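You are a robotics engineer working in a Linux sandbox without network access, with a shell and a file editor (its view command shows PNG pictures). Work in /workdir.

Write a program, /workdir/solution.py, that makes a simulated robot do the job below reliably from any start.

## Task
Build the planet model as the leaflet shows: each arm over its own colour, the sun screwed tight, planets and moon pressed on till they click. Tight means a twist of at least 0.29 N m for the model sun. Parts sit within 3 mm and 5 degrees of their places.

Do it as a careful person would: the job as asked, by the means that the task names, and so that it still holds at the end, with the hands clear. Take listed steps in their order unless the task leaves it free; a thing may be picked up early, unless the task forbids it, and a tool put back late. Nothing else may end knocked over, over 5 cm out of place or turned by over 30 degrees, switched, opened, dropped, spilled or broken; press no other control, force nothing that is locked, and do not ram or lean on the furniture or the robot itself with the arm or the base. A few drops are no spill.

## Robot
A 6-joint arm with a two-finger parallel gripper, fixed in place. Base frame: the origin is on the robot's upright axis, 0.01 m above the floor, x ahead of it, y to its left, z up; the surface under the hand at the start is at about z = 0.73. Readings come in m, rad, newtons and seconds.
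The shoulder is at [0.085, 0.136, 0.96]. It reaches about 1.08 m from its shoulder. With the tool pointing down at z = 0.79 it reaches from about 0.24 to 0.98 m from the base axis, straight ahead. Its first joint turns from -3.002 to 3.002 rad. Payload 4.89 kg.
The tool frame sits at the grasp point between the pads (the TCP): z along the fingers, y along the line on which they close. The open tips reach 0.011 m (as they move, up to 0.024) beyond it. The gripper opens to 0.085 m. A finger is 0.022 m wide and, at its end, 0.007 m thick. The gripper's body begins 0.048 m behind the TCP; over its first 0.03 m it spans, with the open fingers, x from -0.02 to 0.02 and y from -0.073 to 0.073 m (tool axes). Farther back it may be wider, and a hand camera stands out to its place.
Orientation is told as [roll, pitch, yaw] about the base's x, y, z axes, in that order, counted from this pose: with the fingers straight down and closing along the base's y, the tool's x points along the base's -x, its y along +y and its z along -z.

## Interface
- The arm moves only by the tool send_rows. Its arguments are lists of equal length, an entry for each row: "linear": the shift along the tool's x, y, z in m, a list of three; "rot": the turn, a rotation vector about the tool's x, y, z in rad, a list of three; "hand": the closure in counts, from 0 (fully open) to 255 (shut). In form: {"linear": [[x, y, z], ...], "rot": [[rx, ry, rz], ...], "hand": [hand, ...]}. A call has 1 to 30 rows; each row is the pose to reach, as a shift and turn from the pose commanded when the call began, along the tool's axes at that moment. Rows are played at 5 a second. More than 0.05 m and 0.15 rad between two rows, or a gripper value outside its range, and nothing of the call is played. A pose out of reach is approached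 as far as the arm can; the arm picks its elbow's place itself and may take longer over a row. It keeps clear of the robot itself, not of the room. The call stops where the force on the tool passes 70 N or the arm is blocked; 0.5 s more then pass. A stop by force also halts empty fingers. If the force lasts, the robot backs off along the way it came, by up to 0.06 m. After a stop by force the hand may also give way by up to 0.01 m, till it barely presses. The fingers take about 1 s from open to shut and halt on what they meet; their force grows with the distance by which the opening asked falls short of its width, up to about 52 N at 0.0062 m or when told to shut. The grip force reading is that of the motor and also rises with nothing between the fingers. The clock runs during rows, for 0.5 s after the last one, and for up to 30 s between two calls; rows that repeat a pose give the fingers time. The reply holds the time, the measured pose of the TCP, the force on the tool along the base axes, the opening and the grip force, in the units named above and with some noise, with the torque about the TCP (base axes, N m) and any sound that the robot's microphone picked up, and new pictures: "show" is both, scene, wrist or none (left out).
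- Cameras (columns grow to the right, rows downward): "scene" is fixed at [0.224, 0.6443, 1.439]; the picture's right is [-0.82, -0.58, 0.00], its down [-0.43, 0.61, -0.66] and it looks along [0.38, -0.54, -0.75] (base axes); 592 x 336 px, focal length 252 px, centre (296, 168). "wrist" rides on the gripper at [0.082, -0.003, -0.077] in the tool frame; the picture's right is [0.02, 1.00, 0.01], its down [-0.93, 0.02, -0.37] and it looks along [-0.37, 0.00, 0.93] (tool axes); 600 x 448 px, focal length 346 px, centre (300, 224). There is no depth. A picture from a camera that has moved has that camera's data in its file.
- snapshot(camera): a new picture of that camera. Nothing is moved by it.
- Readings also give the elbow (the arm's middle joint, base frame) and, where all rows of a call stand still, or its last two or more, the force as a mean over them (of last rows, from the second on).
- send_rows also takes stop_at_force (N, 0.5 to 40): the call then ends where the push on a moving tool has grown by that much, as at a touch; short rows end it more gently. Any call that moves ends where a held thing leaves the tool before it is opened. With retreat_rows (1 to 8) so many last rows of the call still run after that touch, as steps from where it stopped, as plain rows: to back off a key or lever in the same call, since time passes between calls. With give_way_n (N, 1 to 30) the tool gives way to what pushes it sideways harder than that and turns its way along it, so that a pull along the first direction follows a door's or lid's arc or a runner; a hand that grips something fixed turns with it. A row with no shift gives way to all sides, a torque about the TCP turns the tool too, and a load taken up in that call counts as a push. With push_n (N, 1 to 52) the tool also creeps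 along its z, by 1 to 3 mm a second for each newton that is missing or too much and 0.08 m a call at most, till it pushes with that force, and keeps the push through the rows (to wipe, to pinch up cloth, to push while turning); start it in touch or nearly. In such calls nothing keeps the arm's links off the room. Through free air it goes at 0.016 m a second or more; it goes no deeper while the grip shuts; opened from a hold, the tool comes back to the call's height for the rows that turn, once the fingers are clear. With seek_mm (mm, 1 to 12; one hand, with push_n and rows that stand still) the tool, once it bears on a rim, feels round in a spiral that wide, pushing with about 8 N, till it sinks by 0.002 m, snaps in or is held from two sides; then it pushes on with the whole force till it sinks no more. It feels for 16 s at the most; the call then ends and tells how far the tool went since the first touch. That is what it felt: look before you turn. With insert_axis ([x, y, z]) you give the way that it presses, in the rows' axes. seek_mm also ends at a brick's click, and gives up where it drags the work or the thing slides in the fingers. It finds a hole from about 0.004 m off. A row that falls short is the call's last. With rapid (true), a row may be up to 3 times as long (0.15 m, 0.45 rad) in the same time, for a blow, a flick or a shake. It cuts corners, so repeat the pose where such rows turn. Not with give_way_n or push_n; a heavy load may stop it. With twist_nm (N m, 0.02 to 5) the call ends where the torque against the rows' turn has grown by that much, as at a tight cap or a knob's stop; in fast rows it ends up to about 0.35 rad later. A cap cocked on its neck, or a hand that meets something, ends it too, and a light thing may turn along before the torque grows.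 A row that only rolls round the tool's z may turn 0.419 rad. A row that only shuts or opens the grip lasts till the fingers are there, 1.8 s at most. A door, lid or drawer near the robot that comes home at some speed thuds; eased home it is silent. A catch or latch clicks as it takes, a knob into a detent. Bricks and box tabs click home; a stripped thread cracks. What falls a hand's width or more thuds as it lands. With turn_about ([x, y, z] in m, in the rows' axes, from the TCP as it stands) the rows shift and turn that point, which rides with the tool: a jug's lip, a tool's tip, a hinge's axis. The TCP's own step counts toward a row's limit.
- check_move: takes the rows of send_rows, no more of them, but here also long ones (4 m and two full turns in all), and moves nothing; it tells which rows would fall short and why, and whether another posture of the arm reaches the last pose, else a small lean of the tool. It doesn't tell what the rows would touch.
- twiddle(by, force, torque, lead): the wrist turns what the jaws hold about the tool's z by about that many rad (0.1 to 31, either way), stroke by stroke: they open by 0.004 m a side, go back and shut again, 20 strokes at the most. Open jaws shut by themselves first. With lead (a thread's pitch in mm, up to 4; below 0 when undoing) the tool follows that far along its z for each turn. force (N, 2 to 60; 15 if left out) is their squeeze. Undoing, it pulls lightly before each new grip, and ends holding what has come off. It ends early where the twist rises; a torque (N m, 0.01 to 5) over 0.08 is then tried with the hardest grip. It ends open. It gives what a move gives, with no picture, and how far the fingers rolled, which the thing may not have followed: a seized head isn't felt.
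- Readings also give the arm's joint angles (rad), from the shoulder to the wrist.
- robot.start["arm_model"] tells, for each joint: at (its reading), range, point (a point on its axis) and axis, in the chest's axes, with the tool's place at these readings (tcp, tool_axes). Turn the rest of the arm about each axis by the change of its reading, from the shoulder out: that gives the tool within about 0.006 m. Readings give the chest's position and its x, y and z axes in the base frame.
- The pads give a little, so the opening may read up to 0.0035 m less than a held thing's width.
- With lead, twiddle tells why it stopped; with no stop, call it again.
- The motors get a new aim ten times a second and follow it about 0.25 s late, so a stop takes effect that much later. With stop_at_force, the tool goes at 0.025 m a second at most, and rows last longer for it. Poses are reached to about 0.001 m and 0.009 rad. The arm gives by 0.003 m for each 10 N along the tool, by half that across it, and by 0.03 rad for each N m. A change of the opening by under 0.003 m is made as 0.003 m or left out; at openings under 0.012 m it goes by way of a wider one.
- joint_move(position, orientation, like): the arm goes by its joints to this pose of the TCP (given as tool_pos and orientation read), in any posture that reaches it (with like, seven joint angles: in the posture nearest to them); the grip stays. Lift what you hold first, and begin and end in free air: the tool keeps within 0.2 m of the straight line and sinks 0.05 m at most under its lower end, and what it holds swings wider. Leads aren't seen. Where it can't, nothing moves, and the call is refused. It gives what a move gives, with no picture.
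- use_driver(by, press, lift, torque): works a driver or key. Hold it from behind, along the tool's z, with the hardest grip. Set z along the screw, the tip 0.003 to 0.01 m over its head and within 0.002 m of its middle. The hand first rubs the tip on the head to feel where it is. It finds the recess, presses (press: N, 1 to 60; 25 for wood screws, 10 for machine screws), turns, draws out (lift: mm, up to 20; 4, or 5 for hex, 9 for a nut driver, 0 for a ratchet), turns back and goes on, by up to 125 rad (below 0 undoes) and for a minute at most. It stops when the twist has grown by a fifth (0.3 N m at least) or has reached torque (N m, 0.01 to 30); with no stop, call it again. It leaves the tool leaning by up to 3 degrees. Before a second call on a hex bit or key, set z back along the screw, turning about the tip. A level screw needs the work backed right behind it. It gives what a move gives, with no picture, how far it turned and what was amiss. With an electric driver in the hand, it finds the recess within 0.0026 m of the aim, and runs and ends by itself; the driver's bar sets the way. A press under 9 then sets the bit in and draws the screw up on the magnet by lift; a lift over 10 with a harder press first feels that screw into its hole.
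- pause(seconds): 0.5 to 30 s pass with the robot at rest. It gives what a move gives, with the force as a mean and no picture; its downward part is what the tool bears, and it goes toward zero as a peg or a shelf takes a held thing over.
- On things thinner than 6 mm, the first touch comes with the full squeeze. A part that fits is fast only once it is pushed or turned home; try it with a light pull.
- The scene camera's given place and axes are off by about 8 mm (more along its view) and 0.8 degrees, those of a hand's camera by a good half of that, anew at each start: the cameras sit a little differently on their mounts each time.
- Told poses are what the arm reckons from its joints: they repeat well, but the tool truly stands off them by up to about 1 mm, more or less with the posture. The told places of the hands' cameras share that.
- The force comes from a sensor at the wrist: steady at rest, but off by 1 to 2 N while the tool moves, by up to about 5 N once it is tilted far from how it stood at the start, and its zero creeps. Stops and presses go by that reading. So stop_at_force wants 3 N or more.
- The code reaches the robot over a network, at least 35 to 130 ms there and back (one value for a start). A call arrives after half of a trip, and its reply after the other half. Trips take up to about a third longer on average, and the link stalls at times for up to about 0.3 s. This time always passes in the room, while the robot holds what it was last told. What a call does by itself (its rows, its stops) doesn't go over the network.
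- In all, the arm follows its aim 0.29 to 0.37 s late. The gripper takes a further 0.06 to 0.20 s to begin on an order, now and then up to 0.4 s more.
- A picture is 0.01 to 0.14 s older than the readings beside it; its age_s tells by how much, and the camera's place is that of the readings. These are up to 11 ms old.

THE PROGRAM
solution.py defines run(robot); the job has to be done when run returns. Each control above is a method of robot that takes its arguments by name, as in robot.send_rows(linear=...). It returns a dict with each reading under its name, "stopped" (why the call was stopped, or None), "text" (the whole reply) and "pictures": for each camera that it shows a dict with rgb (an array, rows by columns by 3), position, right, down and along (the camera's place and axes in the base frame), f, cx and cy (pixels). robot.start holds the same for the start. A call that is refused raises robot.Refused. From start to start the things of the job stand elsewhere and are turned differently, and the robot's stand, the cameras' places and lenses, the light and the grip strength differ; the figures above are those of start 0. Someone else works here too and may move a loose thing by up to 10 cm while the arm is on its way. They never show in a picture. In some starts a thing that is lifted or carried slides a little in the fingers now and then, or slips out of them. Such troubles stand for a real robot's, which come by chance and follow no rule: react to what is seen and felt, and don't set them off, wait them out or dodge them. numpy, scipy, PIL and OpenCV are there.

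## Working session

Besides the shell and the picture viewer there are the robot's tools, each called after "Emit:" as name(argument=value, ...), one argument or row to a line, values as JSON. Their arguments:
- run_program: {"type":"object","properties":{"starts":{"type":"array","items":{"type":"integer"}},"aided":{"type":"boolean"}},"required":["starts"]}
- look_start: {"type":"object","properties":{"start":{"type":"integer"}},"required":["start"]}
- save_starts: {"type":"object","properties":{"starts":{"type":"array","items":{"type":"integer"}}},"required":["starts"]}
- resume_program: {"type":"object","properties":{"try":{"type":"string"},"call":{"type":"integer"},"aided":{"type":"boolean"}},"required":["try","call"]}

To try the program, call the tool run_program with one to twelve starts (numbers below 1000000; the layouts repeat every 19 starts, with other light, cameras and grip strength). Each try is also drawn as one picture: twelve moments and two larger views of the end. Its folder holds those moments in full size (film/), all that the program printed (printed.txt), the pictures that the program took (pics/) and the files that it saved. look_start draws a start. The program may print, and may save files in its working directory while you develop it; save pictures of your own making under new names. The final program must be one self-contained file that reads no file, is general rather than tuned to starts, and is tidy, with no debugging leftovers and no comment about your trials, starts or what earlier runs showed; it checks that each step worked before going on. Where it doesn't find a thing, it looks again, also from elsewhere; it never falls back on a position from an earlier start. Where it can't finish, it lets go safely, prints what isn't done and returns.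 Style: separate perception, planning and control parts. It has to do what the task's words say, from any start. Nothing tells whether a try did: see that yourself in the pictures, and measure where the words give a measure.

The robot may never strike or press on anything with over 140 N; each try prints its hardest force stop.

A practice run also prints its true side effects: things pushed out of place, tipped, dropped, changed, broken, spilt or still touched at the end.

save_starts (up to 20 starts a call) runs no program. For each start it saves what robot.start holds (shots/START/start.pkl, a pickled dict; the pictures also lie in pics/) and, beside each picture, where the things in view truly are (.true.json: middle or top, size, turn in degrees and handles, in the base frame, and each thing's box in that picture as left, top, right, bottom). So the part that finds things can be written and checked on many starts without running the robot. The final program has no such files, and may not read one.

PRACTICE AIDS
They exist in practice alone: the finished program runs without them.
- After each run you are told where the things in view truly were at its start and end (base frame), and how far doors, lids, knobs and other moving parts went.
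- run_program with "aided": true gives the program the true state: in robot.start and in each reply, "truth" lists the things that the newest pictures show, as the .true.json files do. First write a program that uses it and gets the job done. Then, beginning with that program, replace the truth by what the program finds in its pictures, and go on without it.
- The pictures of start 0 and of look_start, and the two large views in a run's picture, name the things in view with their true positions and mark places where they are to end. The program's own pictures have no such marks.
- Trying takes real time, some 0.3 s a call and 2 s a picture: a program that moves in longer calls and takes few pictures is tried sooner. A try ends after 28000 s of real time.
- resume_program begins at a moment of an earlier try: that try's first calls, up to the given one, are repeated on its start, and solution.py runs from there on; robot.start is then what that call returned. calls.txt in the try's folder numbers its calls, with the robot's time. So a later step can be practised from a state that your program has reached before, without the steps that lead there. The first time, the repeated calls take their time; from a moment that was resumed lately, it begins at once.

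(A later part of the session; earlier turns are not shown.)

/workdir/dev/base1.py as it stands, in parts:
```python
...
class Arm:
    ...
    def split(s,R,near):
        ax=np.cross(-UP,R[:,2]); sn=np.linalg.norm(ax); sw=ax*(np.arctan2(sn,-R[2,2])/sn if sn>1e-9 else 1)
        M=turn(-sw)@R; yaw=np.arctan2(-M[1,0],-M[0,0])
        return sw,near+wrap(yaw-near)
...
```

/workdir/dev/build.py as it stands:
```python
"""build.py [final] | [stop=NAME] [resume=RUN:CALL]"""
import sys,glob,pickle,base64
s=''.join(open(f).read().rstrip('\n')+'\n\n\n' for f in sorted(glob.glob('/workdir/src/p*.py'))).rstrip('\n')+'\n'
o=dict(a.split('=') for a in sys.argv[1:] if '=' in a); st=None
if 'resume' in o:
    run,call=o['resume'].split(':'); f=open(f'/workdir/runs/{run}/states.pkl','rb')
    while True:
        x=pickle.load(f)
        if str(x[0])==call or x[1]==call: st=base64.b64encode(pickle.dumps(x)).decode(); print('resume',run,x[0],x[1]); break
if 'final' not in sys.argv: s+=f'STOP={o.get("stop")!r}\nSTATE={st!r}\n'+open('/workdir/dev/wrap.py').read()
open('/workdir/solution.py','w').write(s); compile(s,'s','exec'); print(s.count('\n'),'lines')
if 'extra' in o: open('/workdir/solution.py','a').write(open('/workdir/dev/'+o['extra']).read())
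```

View /workdir/tmp/leaflets.png

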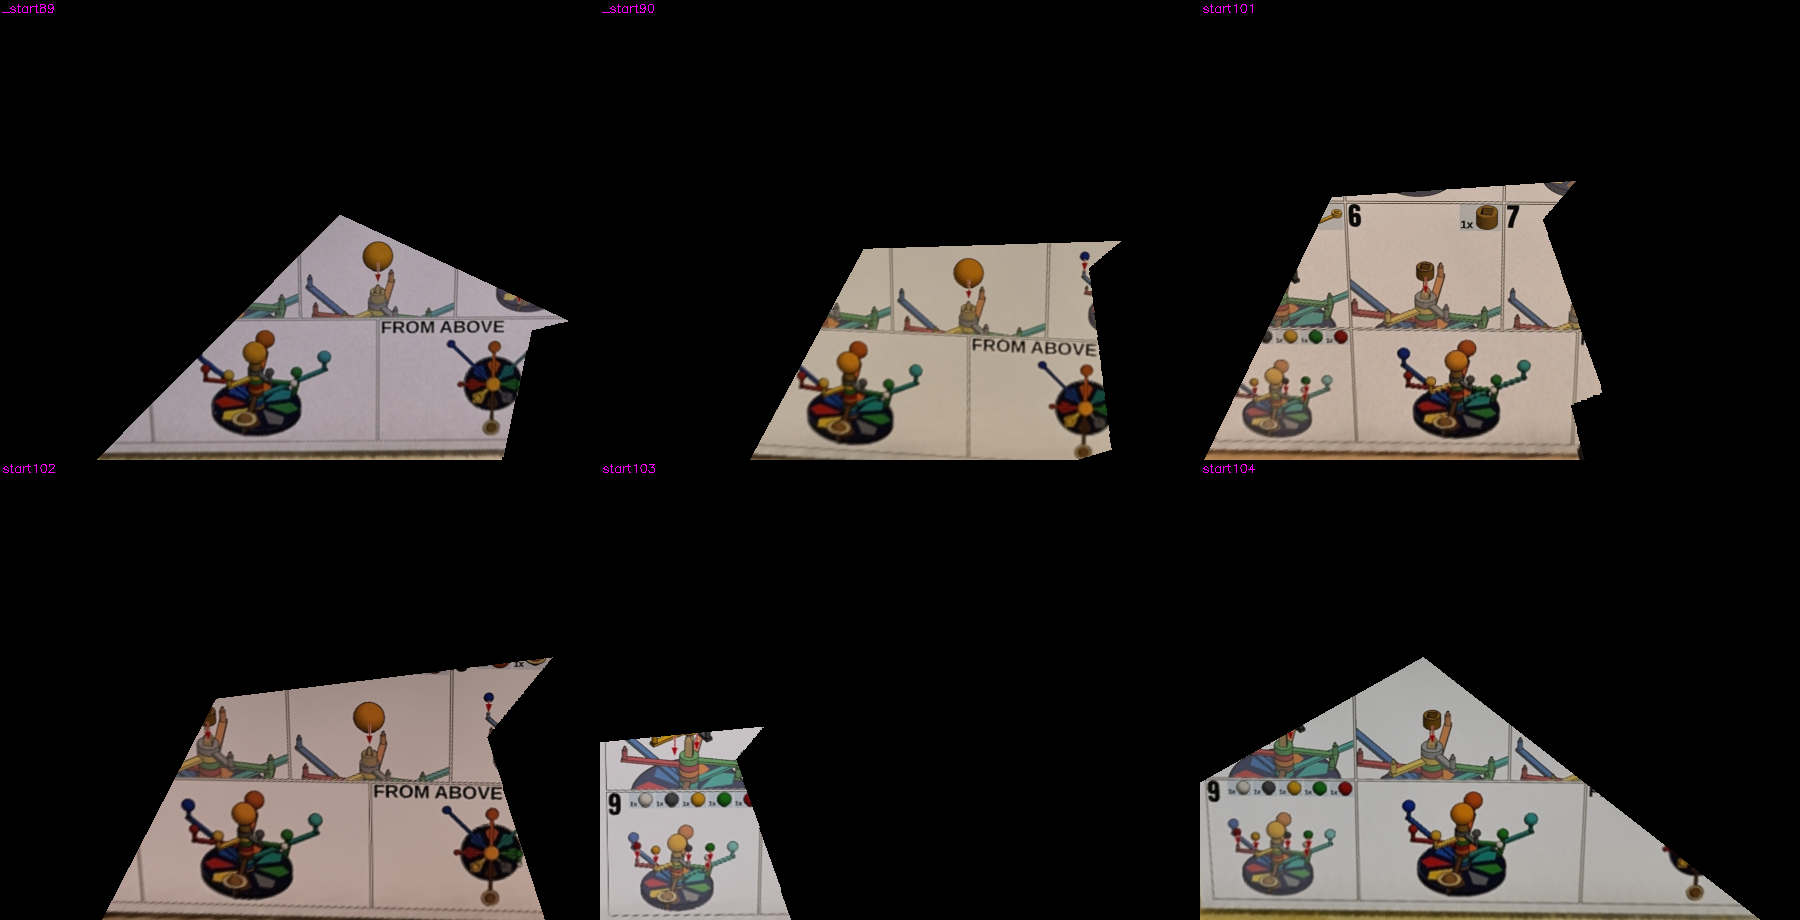

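```bash
cd /workdir && python dev/build.py final && md5sum solution.py && tail -14 solution.py && cp solution.py tmp/final_a.py
```

```text
2099 lines
278c42a75b54a0fe8d9e7a61e063f953  solution.py
        hand.travel(Pose(0.55 * heading(bearing(hand.tool.p)) + UP * (BOARD_LEVEL + 0.33), tool_axes(hand.spin)))


def run(robot):
    builder = Builder(robot)
    for stage in (builder.build, builder.withdraw):
        try:
            stage()
        except (Setback, robot.Refused) as trouble:
            print(f"Stopped: {trouble}")
    if builder.undone():
        print(f"Not done: {', '.join(builder.undone())}.")
    else:
        print(f"The model is built, with the sun tightened to {builder.sun_twist:.2f} N m.")
```

Emit:
run_program(
  starts=[111,112,113,114,115,116,117,118,119,120,121,122],
)

```text
start 111: the program ran to its end; ended at 1356 s after 617 calls; force stops 0; side effects: none; picture: runs/039_start111/film.png
truly, at the start (base frame, m): planet stand middle [0.678, 0.185, 0.824], turned 178.0 degrees; planet arm middle [0.75, 0.46, 0.763], turned -81.0 degrees; planet arm middle [0.869, 0.445, 0.763], turned -100.0 degrees; planet arm middle [0.8, 0.449, 0.763], turned 88.0 degrees; planet arm middle [0.676, 0.477, 0.763], turned 98.0 degrees; planet arm middle [0.623, 0.433, 0.763], turned 76.0 degrees; planet arm middle [0.559, -0.113, 0.763], turned -66.0 degrees; planet arm middle [0.545, 0.44, 0.763], turned 61.0 degrees; planet arm middle [0.65, 0.016, 0.763], turned 161.0 degrees; brass sleeve middle [0.496, 0.046, 0.749], turned 180.0 degrees; planet neptune middle [0.829, -0.18, 0.762], turned 112.0 degrees; planet uranus middle [0.642, -0.268, 0.762], turned -163.0 degrees; planet saturn middle [0.736, -0.169, 0.773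], turned -129.0 degrees; planet jupiter middle [0.528, 0.109, 0.768], turned -114.0 degrees; planet mars middle [0.705, -0.253, 0.758], turned -34.0 degrees; planet earth middle [0.866, -0.058, 0.752], turned -29.0 degrees
truly, at the end (base frame, m): planet stand middle [0.684, 0.183, 0.824], turned 165.0 degrees; planet arm middle [0.728, 0.106, 0.789], turned -60.0 degrees; planet arm middle [0.616, 0.144, 0.8], turned -150.0 degrees; planet arm middle [0.702, 0.248, 0.812], turned 75.0 degrees; planet arm middle [0.669, 0.129, 0.824], turned -105.0 degrees; planet arm middle [0.727, 0.171, 0.836], turned -15.0 degrees; planet arm middle [0.652, 0.204, 0.847], turned 165.0 degrees; planet arm middle [0.708, 0.196, 0.859], turned 30.0 degrees; planet arm middle [0.675, 0.2, 0.871], turned 120.0 degrees; brass sleeve middle [0.684, 0.183, 0.877], turned -106.0 degrees; planet neptune middle [0.777, 0.02, 0.809], turned 112.0 degrees; planet uranus middle [0.539, 0.1, 0.822], turned -163.0 degrees; planet saturn middle [0.723, 0.323, 0.836], turned -129.0 degrees; planet jupiter middle [0.652, 0.065, 0.851], turned 126.0 degrees; planet mars middle [0.781, 0.157, 0.853], turned -64.0 degrees; planet earth middle [0.604, 0.205, 0.867], turned -164.0 degrees
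Uranus: it has been moved
The model is built, with the sun tightened to 0.35 N m.

start 112: the program ran to its end; ended at 1604 s after 757 calls; force stops 0; side effects: none; picture: runs/039_start112/film.png
truly, at the start (base frame, m): planet stand middle [0.774, 0.203, 0.83], turned -82.0 degrees; planet arm middle [0.894, 0.523, 0.768], turned 99.0 degrees; planet arm middle [0.842, 0.529, 0.768], turned 93.0 degrees; planet arm middle [0.796, 0.513, 0.768], turned 88.0 degrees; planet arm middle [0.745, 0.514, 0.768], turned -99.0 degrees; planet arm middle [0.679, 0.543, 0.768], turned -115.0 degrees; planet arm middle [0.684, 0.034, 0.768], turned -44.0 degrees; planet arm middle [0.616, 0.147, 0.768], turned -82.0 degrees; brass sleeve middle [0.651, 0.304, 0.762], turned -2.0 degrees; planet neptune middle [0.703, -0.084, 0.767], turned 35.0 degrees; planet uranus middle [0.63, -0.208, 0.767], turned -8.0 degrees; planet saturn middle [0.712, -0.219, 0.77], turned -147.0 degrees; planet jupiter middle [0.553, 0.113, 0.764], turned -178.0 degrees; planet mars middle [0.718, -0.157, 0.763], turned -15.0 degrees; planet earth middle [0.809, 0.018, 0.765], turned 114.0 degrees; planet venus middle [0.764, -0.085, 0.765], turned 18.0 degrees
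truly, at the end (base frame, m): planet stand middle [0.773, 0.203, 0.83], turned -82.0 degrees; planet arm middle [0.828, 0.274, 0.794], turned 53.0 degrees; planet arm middle [0.837, 0.155, 0.806], turned -37.0 degrees; planet arm middle [0.705, 0.193, 0.818], turned -172.0 degrees; planet arm middle [0.83, 0.211, 0.83], turned 8.0 degrees; planet arm middle [0.767, 0.248, 0.841], turned 98.0 degrees; planet arm middle [0.767, 0.165, 0.853], turned -82.0 degrees; planet arm middle [0.751, 0.219, 0.865], turned 143.0 degrees; planet arm middle [0.761, 0.187, 0.877], turned -127.0 degrees; planet uranus middle [0.908, 0.101, 0.827], turned 14.0 degrees; planet saturn middle [0.627, 0.182, 0.842], turned -152.0 degrees; planet jupiter middle [0.896, 0.22, 0.856], turned -170.0 degrees; planet earth middle [0.785, 0.12, 0.873], turned -178.0 degrees; planet venus middle [0.721, 0.242, 0.884], turned 26.0 degrees; planet mercury middle [0.743, 0.163, 0.894], turned -93.0 degrees; model moon middle [0.751, 0.115, 0.869], turned -173.0 degrees
The model is built, with the sun tightened to 0.40 N m.

start 113: the program ran to its end; ended at 1396 s after 660 calls; force stops 0; side effects: none; picture: runs/039_start113/film.png
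truly, at the start (base frame, m): planet stand middle [0.701, 0.302, 0.832], turned 105.0 degrees; planet arm middle [0.849, 0.623, 0.77], turned -63.0 degrees; planet arm middle [0.729, 0.56, 0.77], turned 84.0 degrees; planet arm middle [0.773, 0.536, 0.77], turned 94.0 degrees; planet arm middle [0.67, 0.533, 0.77], turned -76.0 degrees; planet arm middle [0.619, 0.517, 0.77], turned 103.0 degrees; planet arm middle [0.641, -0.048, 0.77], turned 112.0 degrees; planet arm middle [0.54, 0.563, 0.77], turned 46.0 degrees; planet arm middle [0.57, 0.031, 0.77], turned 21.0 degrees; brass sleeve middle [0.527, 0.464, 0.764], turned -34.0 degrees; planet neptune middle [0.678, -0.121, 0.768], turned -59.0 degrees; planet uranus middle [0.649, -0.216, 0.769], turned 66.0 degrees; planet saturn middle [0.568, -0.068, 0.771], turned -45.0 degrees; planet jupiter middle [0.547, 0.136, 0.775], turned 103.0 degrees; planet venus middle [0.751, -0.182, 0.766], turned 44.0 degrees; model sun middle [0.775, -0.046, 0.778], turned 73.0 degrees
truly, at the end (base frame, m): planet stand middle [0.704, 0.304, 0.832], turned 105.0 degrees; planet arm middle [0.659, 0.227, 0.795], turned -120.0 degrees; planet arm middle [0.636, 0.344, 0.807], turned 150.0 degrees; planet arm middle [0.771, 0.321, 0.819], turned 15.0 degrees; planet arm middle [0.65, 0.289, 0.831], turned -165.0 degrees; planet arm middle [0.716, 0.26, 0.843], turned -75.0 degrees; planet arm middle [0.707, 0.342, 0.855], turned 105.0 degrees; planet arm middle [0.728, 0.289, 0.867], turned -31.0 degrees; planet neptune middle [0.609, 0.141, 0.816], turned -59.0 degrees; planet saturn middle [0.847, 0.341, 0.843], turned -45.0 degrees; planet jupiter middle [0.585, 0.272, 0.858], turned 119.0 degrees; model sun middle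 [0.704, 0.304, 0.917], turned -16.0 degrees; planet kit board middle [0.711, 0.223, 0.757], turned -86.0 degrees
Earth: it doesn't click
The model is built, with the sun tightened to 0.40 N m.

start 114: the program ran to its end; ended at 1260 s after 587 calls; force stops 0; side effects: none; picture: runs/039_start114/film.png
truly, at the start (base frame, m): planet stand middle [0.684, 0.265, 0.814], turned -140.0 degrees; planet arm middle [0.754, 0.571, 0.753], turned 88.0 degrees; planet arm middle [0.868, 0.542, 0.753], turned -83.0 degrees; planet arm middle [0.797, 0.581, 0.753], turned 97.0 degrees; planet arm middle [0.676, 0.568, 0.753], turned 105.0 degrees; planet arm middle [0.617, 0.588, 0.753], turned 74.0 degrees; planet arm middle [0.639, 0.046, 0.753], turned -174.0 degrees; planet arm middle [0.562, 0.674, 0.753], turned 1.0 degrees; planet arm middle [0.515, 0.206, 0.744], turned 113.0 degrees; brass sleeve middle [0.542, 0.273, 0.748], turned -33.0 degrees; planet neptune middle [0.838, -0.039, 0.76], turned -90.0 degrees; planet uranus middle [0.829, -0.132, 0.753], turned 93.0 degrees; planet saturn middle [0.675, -0.074, 0.755], turned 154.0 degrees; planet jupiter middle [0.558, 0.083, 0.758], turned -77.0 degrees; planet mars middle [0.665, -0.136, 0.748], turned -13.0 degrees; planet earth middle [0.9, 0.095, 0.742], turned -103.0 degrees
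truly, at the end (base frame, m): planet stand middle [0.685, 0.263, 0.814], turned -142.0 degrees; planet arm middle [0.772, 0.253, 0.778], turned -7.0 degrees; planet arm middle [0.676, 0.186, 0.79], turned -97.0 degrees; planet arm middle [0.644, 0.317, 0.802], turned 128.0 degrees; planet arm middle [0.719, 0.22, 0.813], turned -52.0 degrees; planet arm middle [0.72, 0.291, 0.825], turned 38.0 degrees; planet arm middle [0.65, 0.251, 0.837], turned -142.0 degrees; planet arm middle [0.689, 0.29, 0.848], turned 83.0 degrees; planet arm middle [0.666, 0.266, 0.86], turned 173.0 degrees; brass sleeve middle [0.685, 0.263, 0.866], turned -52.0 degrees; planet neptune middle [0.869, 0.241, 0.799], turned -83.0 degrees; planet uranus middle [0.665, 0.099, 0.811], turned 88.0 degrees; planet saturn middle [0.597, 0.378, 0.825], turned 162.0 degrees; planet jupiter middle [0.76, 0.168, 0.84], turned -68.0 degrees; planet mars middle [0.763, 0.325, 0.842], turned -20.0 degrees; planet earth middle [0.621, 0.213, 0.856], turned 175.0 degrees
The model is built, with the sun tightened to 0.43 N m.

start 115: the program ran to its end; ended at 1455 s after 670 calls; force stops 0; side effects: none; picture: runs/039_start115/film.png
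truly, at the start (base frame, m): planet stand middle [0.639, -0.289, 0.811], turned 32.0 degrees; planet arm middle [0.981, -0.255, 0.754], turned 61.0 degrees; planet arm middle [0.905, -0.169, 0.754], turned 54.0 degrees; planet arm middle [0.945, -0.188, 0.754], turned 54.0 degrees; planet arm middle [0.811, -0.125, 0.754], turned -162.0 degrees; planet arm middle [0.859, 0.016, 0.754], turned 81.0 degrees; planet arm middle [0.413, -0.428, 0.754], turned -134.0 degrees; planet arm middle [0.794, -0.079, 0.754], turned 1.0 degrees; planet arm middle [0.537, -0.387, 0.754], turned -125.0 degrees; brass sleeve middle [0.824, -0.231, 0.748], turned -13.0 degrees; planet uranus middle [0.453, -0.547, 0.753], turned -29.0 degrees; planet saturn middle [0.339, -0.65, 0.747], turned 63.0 degrees; planet jupiter middle [0.594, -0.445, 0.758], turned -24.0 degrees; planet earth middle [0.708, -0.529, 0.751], turned 0.0 degrees; planet venus middle [0.325, -0.478, 0.751], turned 124.0 degrees; planet mercury middle [0.496, -0.595, 0.749], turned -1.0 degrees
truly, at the end (base frame, m): planet stand middle [0.636, -0.292, 0.811], turned 32.0 degrees; planet arm middle [0.555, -0.273, 0.778], turned 167.0 degrees; planet arm middle [0.653, -0.22, 0.789], turned 77.0 degrees; planet arm middle [0.669, -0.347, 0.8], turned -58.0 degrees; planet arm middle [0.608, -0.247, 0.811], turned 122.0 degrees; planet arm middle [0.599, -0.314, 0.822], turned -148.0 degrees; planet arm middle [0.671, -0.284, 0.833], turned 31.0 degrees; planet arm middle [0.629, -0.317, 0.844], turned -104.0 degrees; planet arm middle [0.653, -0.296, 0.855], turned -14.0 degrees; planet neptune middle [0.464, -0.251, 0.797], turned -74.0 degrees; planet uranus middle [0.672, -0.139, 0.809], turned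 -27.0 degrees; planet saturn middle [0.707, -0.409, 0.822], turned 65.0 degrees; planet jupiter middle [0.575, -0.194, 0.836], turned -23.0 degrees; planet mars middle [0.555, -0.342, 0.838], turned -31.0 degrees; planet earth middle [0.702, -0.251, 0.851], turned 46.0 degrees; planet venus middle [0.621, -0.351, 0.862], turned -176.0 degrees
truly, parts that move: parcel carton front bottom flap turns from 90 (shut) to 0 (open) degrees: 0 at the start, 0 to 0 on the way, 0 at the end
grey arm: it has been moved
Venus: it doesn't click
The model is built, with the sun tightened to 0.43 N m.

start 116: the program ran to its end; ended at 1231 s after 580 calls; force stops 0; side effects: none; picture: runs/039_start116/film.png
truly, at the start (base frame, m): planet stand middle [0.664, 0.255, 0.818], turned -83.0 degrees; planet arm middle [0.811, 0.525, 0.76], turned 87.0 degrees; planet arm middle [0.704, 0.539, 0.76], turned 84.0 degrees; planet arm middle [0.74, 0.535, 0.76], turned 90.0 degrees; planet arm middle [0.639, 0.527, 0.76], turned 85.0 degrees; planet arm middle [0.565, 0.593, 0.76], turned -96.0 degrees; planet arm middle [0.69, 0.092, 0.76], turned -109.0 degrees; planet arm middle [0.492, 0.564, 0.759], turned -4.0 degrees; planet arm middle [0.467, 0.026, 0.752], turned -124.0 degrees; brass sleeve middle [0.668, 0.365, 0.755], turned -109.0 degrees; planet neptune middle [0.743, -0.088, 0.759], turned 178.0 degrees; planet uranus middle [0.583, -0.049, 0.76], turned -41.0 degrees; planet saturn middle [0.634, -0.22, 0.754], turned 111.0 degrees; planet jupiter middle [0.476, 0.181, 0.757], turned 155.0 degrees; planet mars middle [0.538, -0.213, 0.748], turned -33.0 degrees; planet earth middle [0.839, -0.203, 0.749], turned -78.0 degrees
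truly, at the end (base frame, m): planet stand middle [0.665, 0.255, 0.818], turned -84.0 degrees; planet arm middle [0.718, 0.319, 0.784], turned 50.0 degrees; planet arm middle [0.722, 0.208, 0.795], turned -40.0 degrees; planet arm middle [0.602, 0.249, 0.806], turned -175.0 degrees; planet arm middle [0.718, 0.26, 0.817], turned 5.0 degrees; planet arm middle [0.661, 0.297, 0.829], turned 95.0 degrees; planet arm middle [0.657, 0.22, 0.84], turned -85.0 degrees; planet arm middle [0.645, 0.272, 0.851], turned 140.0 degrees; planet arm middle [0.653, 0.241, 0.862], turned -130.0 degrees; brass sleeve middle [0.665, 0.255, 0.868], turned -175.0 degrees; planet neptune middle [0.778, 0.39, 0.804], turned -177.0 degrees; planet uranus middle [0.786, 0.155, 0.815], turned -35.0 degrees; planet saturn middle [0.529, 0.242, 0.829], turned 104.0 degrees; planet jupiter middle [0.779, 0.266, 0.843], turned 161.0 degrees; planet mars middle [0.656, 0.349, 0.845], turned -45.0 degrees; planet earth middle [0.673, 0.178, 0.858], turned -42.0 degrees
The model is built, with the sun tightened to 0.47 N m.

start 117: the program ran to its end; ended at 1529 s after 675 calls; force stops 0; side effects: none; picture: runs/039_start117/film.png
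truly, at the start (base frame, m): planet stand middle [0.604, 0.196, 0.82], turned 144.0 degrees; planet arm middle [0.797, 0.544, 0.759], turned 97.0 degrees; planet arm middle [0.676, 0.546, 0.759], turned -83.0 degrees; planet arm middle [0.749, 0.525, 0.759], turned -71.0 degrees; planet arm middle [0.624, 0.548, 0.759], turned -80.0 degrees; planet arm middle [0.581, 0.514, 0.759], turned 96.0 degrees; planet arm middle [0.581, -0.069, 0.759], turned 1.0 degrees; planet arm middle [0.475, 0.556, 0.756], turned 128.0 degrees; planet arm middle [0.735, 0.04, 0.759], turned -65.0 degrees; brass sleeve middle [0.6, 0.401, 0.753], turned 113.0 degrees; planet neptune middle [0.886, -0.198, 0.758], turned -109.0 degrees; planet uranus middle [0.715, -0.218, 0.758], turned 4.0 degrees; planet saturn middle [0.721, -0.123, 0.761], turned -157.0 degrees; planet jupiter middle [0.582, 0.047, 0.764], turned -126.0 degrees; planet mars middle [0.651, -0.125, 0.754], turned -87.0 degrees; planet earth middle [0.892, 0.196, 0.747], turned 133.0 degrees
truly, at the end (base frame, m): planet stand middle [0.605, 0.195, 0.82], turned 143.0 degrees; planet arm middle [0.617, 0.108, 0.784], turned -82.0 degrees; planet arm middle [0.528, 0.184, 0.796], turned -172.0 degrees; planet arm middle [0.571, 0.151, 0.819], turned -127.0 degrees; planet arm middle [0.641, 0.168, 0.831], turned -37.0 degrees; planet arm middle [0.584, 0.226, 0.843], turned 142.0 degrees; planet arm middle [0.632, 0.198, 0.855], turned 7.0 degrees; planet arm middle [0.603, 0.214, 0.866], turned 97.0 degrees; planet neptune middle [0.631, 0.011, 0.805], turned -116.0 degrees; planet uranus middle [0.44, 0.172, 0.817], turned 12.0 degrees; planet jupiter middle [0.532, 0.099, 0.846], turned -133.0 degrees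; planet mars middle [0.685, 0.135, 0.848], turned -94.0 degrees; model sun middle [0.605, 0.195, 0.904], turned 78.0 degrees; planet kit board middle [0.704, 0.212, 0.747], turned -83.0 degrees
blue arm: the fingers didn't close on it
teal arm: it slipped out of the fingers
The model is built, with the sun tightened to 0.35 N m.

start 118: the program ran to its end; ended at 1349 s after 641 calls; force stops 0; side effects: none; picture: runs/039_start118/film.png
truly, at the start (base frame, m): planet stand middle [0.657, -0.242, 0.824], turned -148.0 degrees; planet arm middle [0.965, -0.096, 0.762], turned 47.0 degrees; planet arm middle [1.049, -0.126, 0.762], turned 59.0 degrees; planet arm middle [1.011, -0.111, 0.762], turned 49.0 degrees; planet arm middle [0.937, -0.046, 0.762], turned 47.0 degrees; planet arm middle [0.902, 0.051, 0.762], turned 152.0 degrees; planet arm middle [0.502, -0.439, 0.762], turned -97.0 degrees; planet arm middle [0.837, 0.025, 0.762], turned -174.0 degrees; planet arm middle [0.483, -0.325, 0.762], turned -166.0 degrees; brass sleeve middle [0.834, -0.115, 0.757], turned -43.0 degrees; planet neptune middle [0.636, -0.581, 0.761], turned -110.0 degrees; planet uranus middle [0.362, -0.636, 0.752], turned 104.0 degrees; planet saturn middle [0.541, -0.587, 0.764], turned -32.0 degrees; planet jupiter middle [0.629, -0.433, 0.767], turned 8.0 degrees; planet mars middle [0.401, -0.566, 0.758], turned 36.0 degrees; planet earth middle [0.741, -0.467, 0.76], turned 45.0 degrees
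truly, at the end (base frame, m): planet stand middle [0.658, -0.243, 0.824], turned -148.0 degrees; planet arm middle [0.744, -0.263, 0.788], turned -13.0 degrees; planet arm middle [0.64, -0.319, 0.8], turned -103.0 degrees; planet arm middle [0.622, -0.186, 0.811], turned 122.0 degrees; planet arm middle [0.687, -0.291, 0.823], turned -58.0 degrees; planet arm middle [0.696, -0.219, 0.835], turned 32.0 degrees; planet arm middle [0.621, -0.252, 0.847], turned -149.0 degrees; planet arm middle [0.664, -0.217, 0.858], turned 76.0 degrees; planet arm middle [0.639, -0.239, 0.87], turned 166.0 degrees; brass sleeve middle [0.658, -0.243, 0.876], turned -57.0 degrees; planet neptune middle [0.839, -0.285, 0.809], turned -108.0 degrees; planet uranus middle [0.619, -0.405, 0.821], turned 127.0 degrees; planet saturn middle [0.582, -0.12, 0.835], turned -41.0 degrees; planet jupiter middle [0.721, -0.347, 0.85], turned -80.0 degrees; planet mars middle [0.743, -0.191, 0.852], turned 38.0 degrees; planet earth middle [0.587, -0.286, 0.866], turned 47.0 degrees
The model is built, with the sun tightened to 0.45 N m.

start 119: the program ran to its end; ended at 1310 s after 608 calls; force stops 0; side effects: none; picture: runs/039_start119/film.png
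truly, at the start (base frame, m): planet stand middle [0.72, 0.191, 0.831], turned -86.0 degrees; planet arm middle [0.951, 0.483, 0.768], turned 16.0 degrees; planet arm middle [0.76, 0.479, 0.771], turned 92.0 degrees; planet arm middle [0.814, 0.44, 0.771], turned -91.0 degrees; planet arm middle [0.723, 0.466, 0.771], turned 86.0 degrees; planet arm middle [0.661, 0.505, 0.771], turned -121.0 degrees; planet arm middle [0.671, -0.002, 0.771], turned -78.0 degrees; planet arm middle [0.573, 0.486, 0.77], turned 62.0 degrees; planet arm middle [0.589, 0.096, 0.771], turned -50.0 degrees; brass sleeve middle [0.726, 0.336, 0.765], turned -19.0 degrees; planet neptune middle [0.621, -0.167, 0.769], turned -8.0 degrees; planet uranus middle [0.82, -0.235, 0.77], turned 124.0 degrees; planet saturn middle [0.793, -0.131, 0.772], turned 78.0 degrees; planet jupiter middle [0.602, 0.182, 0.775], turned 132.0 degrees; planet venus middle [0.65, -0.132, 0.767], turned -16.0 degrees; planet mercury middle [0.753, -0.208, 0.765], turned -122.0 degrees
truly, at the end (base frame, m): planet stand middle [0.721, 0.19, 0.831], turned -85.0 degrees; planet arm middle [0.777, 0.256, 0.796], turned 50.0 degrees; planet arm middle [0.78, 0.14, 0.807], turned -40.0 degrees; planet arm middle [0.654, 0.185, 0.819], turned -175.0 degrees; planet arm middle [0.776, 0.195, 0.83], turned 5.0 degrees; planet arm middle [0.717, 0.234, 0.842], turned 95.0 degrees; planet arm middle [0.712, 0.154, 0.854], turned -86.0 degrees; planet arm middle [0.7, 0.208, 0.865], turned 139.0 degrees; planet arm middle [0.708, 0.175, 0.877], turned -131.0 degrees; brass sleeve middle [0.721, 0.19, 0.883], turned 4.0 degrees; planet saturn middle [0.578, 0.179, 0.842], turned 82.0 degrees; planet jupiter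 middle [0.84, 0.2, 0.857], turned -133.0 degrees; planet earth middle [0.727, 0.109, 0.872], turned -155.0 degrees; planet venus middle [0.673, 0.232, 0.883], turned -23.0 degrees; planet mercury middle [0.689, 0.153, 0.893], turned -87.0 degrees; model moon middle [0.694, 0.107, 0.869], turned 133.0 degrees
The model is built, with the sun tightened to 0.40 N m.

start 120: the program ran to its end; ended at 1328 s after 653 calls; force stops 0; side effects: none; picture: runs/039_start120/film.png
truly, at the start (base frame, m): planet stand middle [0.452, 0.582, 0.816], turned 35.0 degrees; planet arm middle [0.354, 0.844, 0.754], turned -49.0 degrees; planet arm middle [0.32, 0.818, 0.754], turned 125.0 degrees; planet arm middle [0.296, 0.762, 0.754], turned 128.0 degrees; planet arm middle [0.224, 0.75, 0.754], turned -44.0 degrees; planet arm middle [0.207, 0.68, 0.754], turned 102.0 degrees; planet arm middle [0.585, 0.294, 0.754], turned -104.0 degrees; planet arm middle [0.16, 0.627, 0.754], turned 136.0 degrees; planet arm middle [0.344, 0.462, 0.754], turned -158.0 degrees; brass sleeve middle [0.175, 0.559, 0.74], turned -124.0 degrees; planet neptune middle [0.898, 0.199, 0.743], turned -113.0 degrees; planet uranus middle [0.754, 0.26, 0.754], turned 7.0 degrees; planet saturn middle [0.83, 0.345, 0.764], turned 70.0 degrees; planet jupiter middle [0.413, 0.417, 0.759], turned -15.0 degrees; planet mars middle [0.595, 0.203, 0.749], turned -25.0 degrees; planet earth middle [0.691, 0.539, 0.752], turned 75.0 degrees
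truly, at the end (base frame, m): planet stand middle [0.452, 0.581, 0.816], turned 35.0 degrees; planet arm middle [0.365, 0.597, 0.78], turned 170.0 degrees; planet arm middle [0.466, 0.659, 0.792], turned 80.0 degrees; planet arm middle [0.491, 0.525, 0.803], turned -55.0 degrees; planet arm middle [0.42, 0.628, 0.815], turned 125.0 degrees; planet arm middle [0.415, 0.555, 0.827], turned -145.0 degrees; planet arm middle [0.489, 0.592, 0.839], turned 34.0 degrees; planet arm middle [0.447, 0.554, 0.85], turned -100.0 degrees; planet arm middle [0.471, 0.578, 0.862], turned -11.0 degrees; brass sleeve middle [0.452, 0.581, 0.869], turned -145.0 degrees; planet neptune middle [0.268, 0.615, 0.8], turned -103.0 degrees; planet saturn middle [0.535, 0.461, 0.827], turned 75.0 degrees; planet jupiter middle [0.383, 0.682, 0.842], turned -29.0 degrees; planet mars middle [0.37, 0.524, 0.844], turned 10.0 degrees; planet earth middle [0.52, 0.628, 0.858], turned 95.0 degrees; planet venus middle [0.44, 0.518, 0.869], turned 64.0 degrees
Jupiter: its hole doesn't find the pin
The model is built, with the sun tightened to 0.40 N m.

start 121: the program ran to its end; ended at 1388 s after 634 calls; force stops 0; side effects: none; picture: runs/039_start121/film.png
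truly, at the start (base frame, m): planet stand middle [0.605, 0.225, 0.821], turned 126.0 degrees; planet arm middle [0.872, 0.541, 0.761], turned -111.0 degrees; planet arm middle [0.758, 0.517, 0.764], turned -81.0 degrees; planet arm middle [0.709, 0.476, 0.764], turned -81.0 degrees; planet arm middle [0.653, 0.509, 0.764], turned -83.0 degrees; planet arm middle [0.605, 0.51, 0.764], turned 95.0 degrees; planet arm middle [0.623, -0.06, 0.764], turned -57.0 degrees; planet arm middle [0.548, 0.554, 0.764], turned 28.0 degrees; planet arm middle [0.553, 0.005, 0.764], turned 89.0 degrees; brass sleeve middle [0.538, 0.38, 0.759], turned 62.0 degrees; planet uranus middle [0.714, -0.241, 0.755], turned 12.0 degrees; planet saturn middle [0.839, -0.217, 0.757], turned -47.0 degrees; planet jupiter middle [0.595, 0.054, 0.768], turned -126.0 degrees; planet earth middle [0.809, 0.272, 0.761], turned -133.0 degrees; planet mercury middle [0.771, -0.195, 0.759], turned -32.0 degrees; model moon middle [0.857, 0.264, 0.758], turned 90.0 degrees
truly, at the end (base frame, m): planet stand middle [0.607, 0.224, 0.821], turned 124.0 degrees; planet arm middle [0.592, 0.143, 0.788], turned -101.0 degrees; planet arm middle [0.535, 0.238, 0.799], turned 169.0 degrees; planet arm middle [0.66, 0.26, 0.81], turned 34.0 degrees; planet arm middle [0.564, 0.195, 0.821], turned -146.0 degrees; planet arm middle [0.631, 0.189, 0.832], turned -56.0 degrees; planet arm middle [0.598, 0.259, 0.843], turned 124.0 degrees; planet arm middle [0.633, 0.219, 0.854], turned -11.0 degrees; planet arm middle [0.611, 0.243, 0.865], turned 78.0 degrees; brass sleeve middle [0.607, 0.225, 0.871], turned 33.0 degrees; planet neptune middle [0.574, 0.052, 0.807], turned 51.0 degrees; planet uranus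 middle [0.453, 0.254, 0.819], turned 17.0 degrees; planet saturn middle [0.721, 0.301, 0.832], turned -43.0 degrees; planet jupiter middle [0.512, 0.16, 0.846], turned 148.0 degrees; planet mars middle [0.66, 0.146, 0.848], turned -42.0 degrees; planet earth middle [0.564, 0.289, 0.861], turned -70.0 degrees
The model is built, with the sun tightened to 0.43 N m.

start 122: the program ran to its end; ended at 1355 s after 643 calls; force stops 0; side effects: none; picture: runs/039_start122/film.png
truly, at the start (base frame, m): planet stand middle [0.633, 0.088, 0.831], turned 98.0 degrees; planet arm middle [0.801, 0.338, 0.771], turned 89.0 degrees; planet arm middle [0.705, 0.41, 0.771], turned 88.0 degrees; planet arm middle [0.757, 0.427, 0.771], turned -105.0 degrees; planet arm middle [0.666, 0.422, 0.771], turned 79.0 degrees; planet arm middle [0.589, 0.39, 0.771], turned 79.0 degrees; planet arm middle [0.56, -0.137, 0.771], turned 109.0 degrees; planet arm middle [0.547, 0.448, 0.771], turned 111.0 degrees; planet arm middle [0.631, -0.091, 0.771], turned -158.0 degrees; brass sleeve middle [0.523, 0.221, 0.766], turned 126.0 degrees; planet neptune middle [0.8, -0.179, 0.77], turned -37.0 degrees; planet uranus middle [0.498, -0.186, 0.771], turned 133.0 degrees; planet saturn middle [0.768, -0.286, 0.772], turned 6.0 degrees; planet jupiter middle [0.579, -0.052, 0.776], turned 177.0 degrees; planet mars middle [0.659, -0.194, 0.767], turned 106.0 degrees; planet earth middle [0.835, -0.114, 0.76], turned 101.0 degrees
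truly, at the end (base frame, m): planet stand middle [0.635, 0.089, 0.831], turned 99.0 degrees; planet arm middle [0.584, 0.019, 0.796], turned -126.0 degrees; planet arm middle [0.573, 0.134, 0.808], turned 144.0 degrees; planet arm middle [0.7, 0.099, 0.819], turned 9.0 degrees; planet arm middle [0.581, 0.081, 0.831], turned -171.0 degrees; planet arm middle [0.642, 0.045, 0.842], turned -81.0 degrees; planet arm middle [0.641, 0.125, 0.854], turned 99.0 degrees; planet arm middle [0.656, 0.073, 0.865], turned -36.0 degrees; planet arm middle [0.646, 0.104, 0.877], turned 54.0 degrees; brass sleeve middle [0.635, 0.089, 0.883], turned 99.0 degrees; planet neptune middle [0.527, -0.058, 0.816], turned -43.0 degrees; planet uranus middle [0.504, 0.185, 0.828], turned 127.0 degrees; planet saturn middle [0.775, 0.111, 0.842], turned 9.0 degrees; planet jupiter middle [0.517, 0.071, 0.857], turned 171.0 degrees; planet mars middle [0.65, -0.008, 0.859], turned 130.0 degrees; planet earth middle [0.622, 0.168, 0.872], turned -116.0 degrees
The model is built, with the sun tightened to 0.44 N m.
```

```bash
cd /workdir && cat runs/039*/printed.txt | sort | uniq -c; python - <<'E'
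import cv2,glob,os,numpy as np
ims=[]
for r in sorted(glob.glob('runs/039*')):
    f=sorted(glob.glob(r+'/pics/*_wrist.png'),key=lambda f:int(os.path.basename(f).split('_')[0]))[-1]
    im=cv2.imread(f); cv2.putText(im,r[-3:],(5,25),0,.8,(255,0,255),2); ims.append(im)
for k in (0,1):
    cv2.imwrite(f'tmp/ends{k}.png',np.vstack([np.hstack(ims[6*k+3*j:6*k+3*j+3]) for j in (0,1)]))
E
md5sum solution.py
```

```text
      1 Earth: it doesn't click
      1 Jupiter: its hole doesn't find the pin
      2 The model is built, with the sun tightened to 0.35 N m.
      4 The model is built, with the sun tightened to 0.40 N m.
      3 The model is built, with the sun tightened to 0.43 N m.
      1 The model is built, with the sun tightened to 0.44 N m.
      1 The model is built, with the sun tightened to 0.45 N m.
      1 The model is built, with the sun tightened to 0.47 N m.
      1 Uranus: it has been moved
      1 Venus: it doesn't click
      1 blue arm: the fingers didn't close on it
      1 grey arm: it has been moved
      1 teal arm: it slipped out of the fingers
278c42a75b54a0fe8d9e7a61e063f953  solution.py
```

View /workdir/tmp/ends0.png

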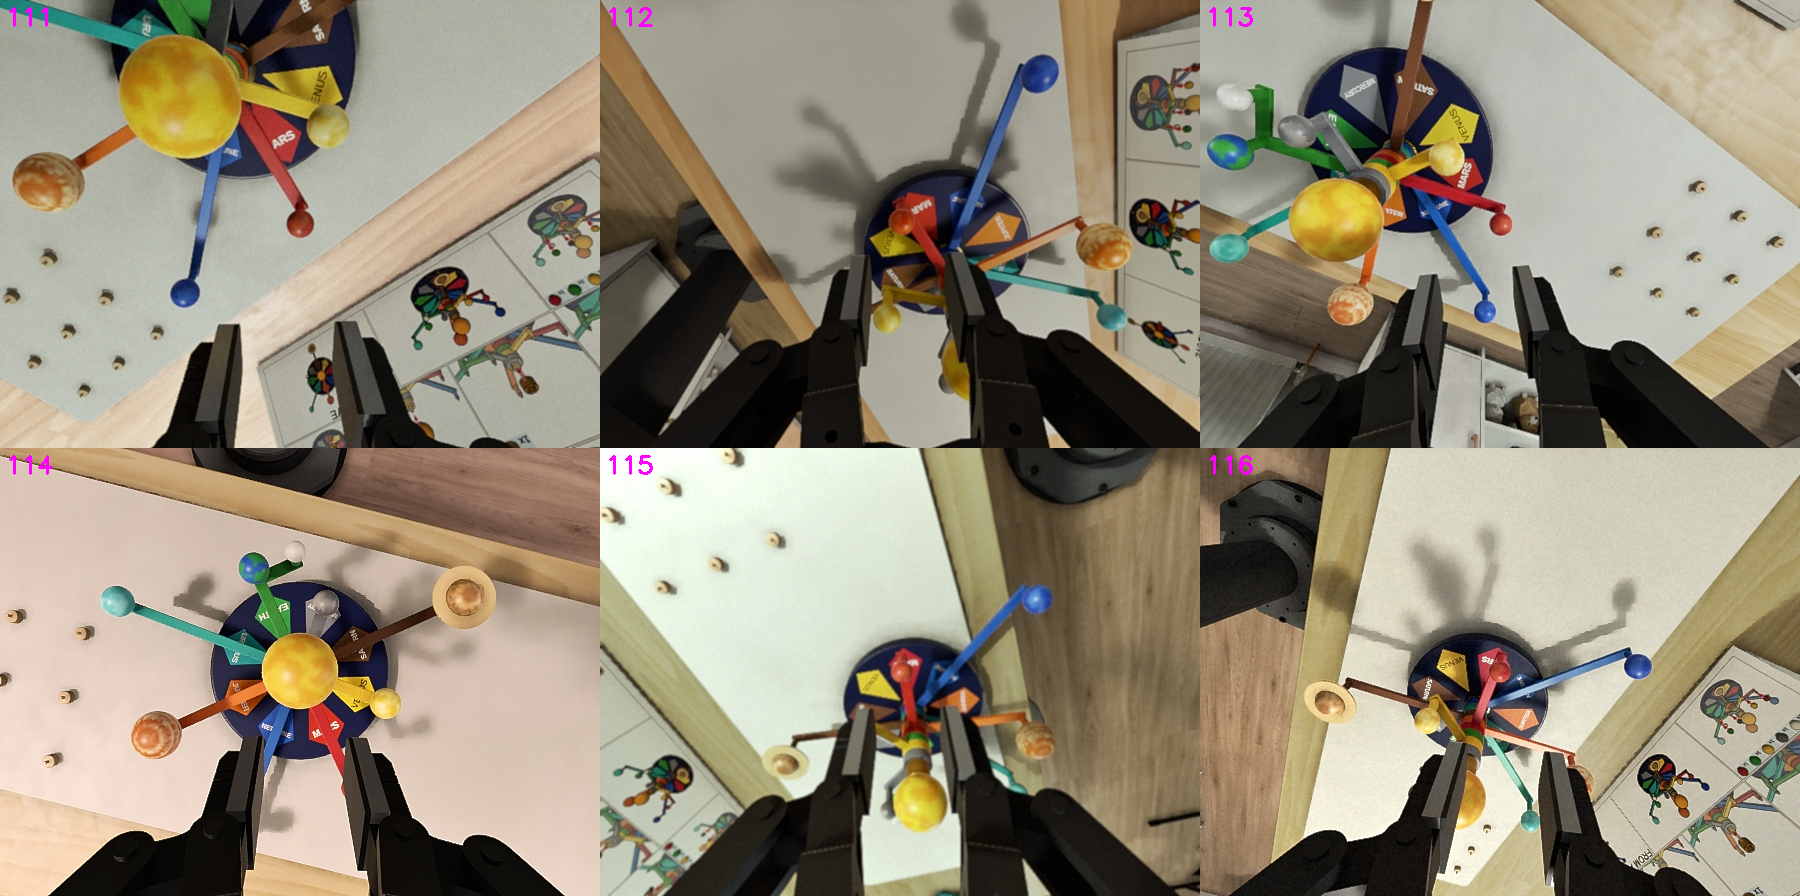

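View /workdir/tmp/ends1.png

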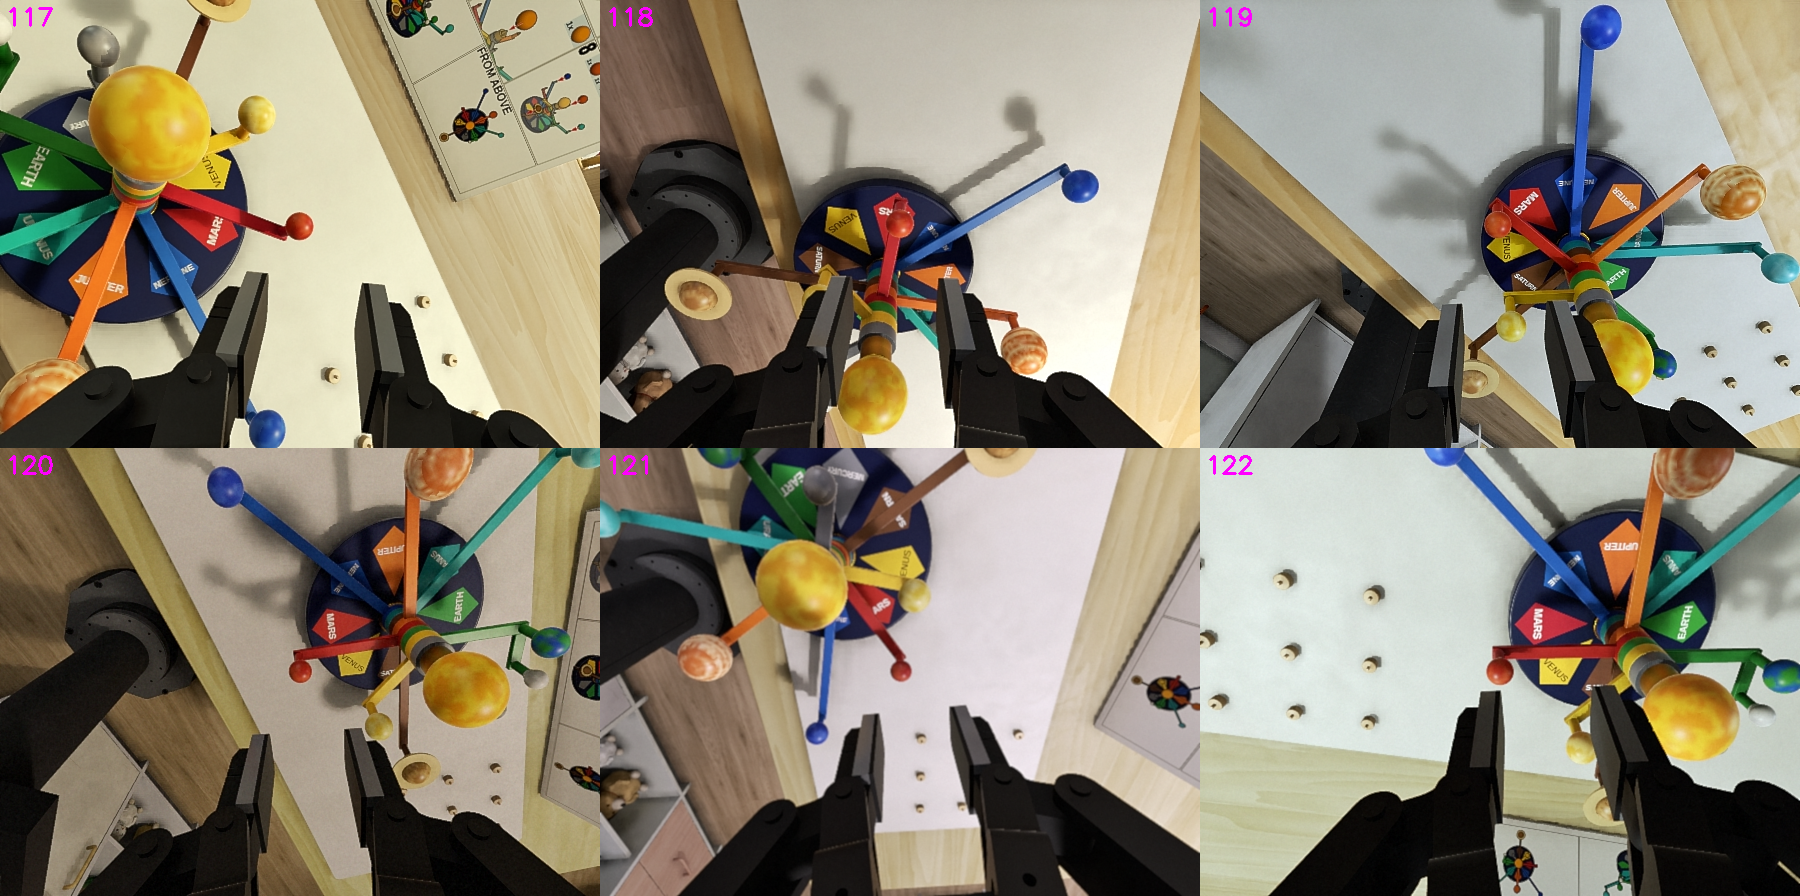

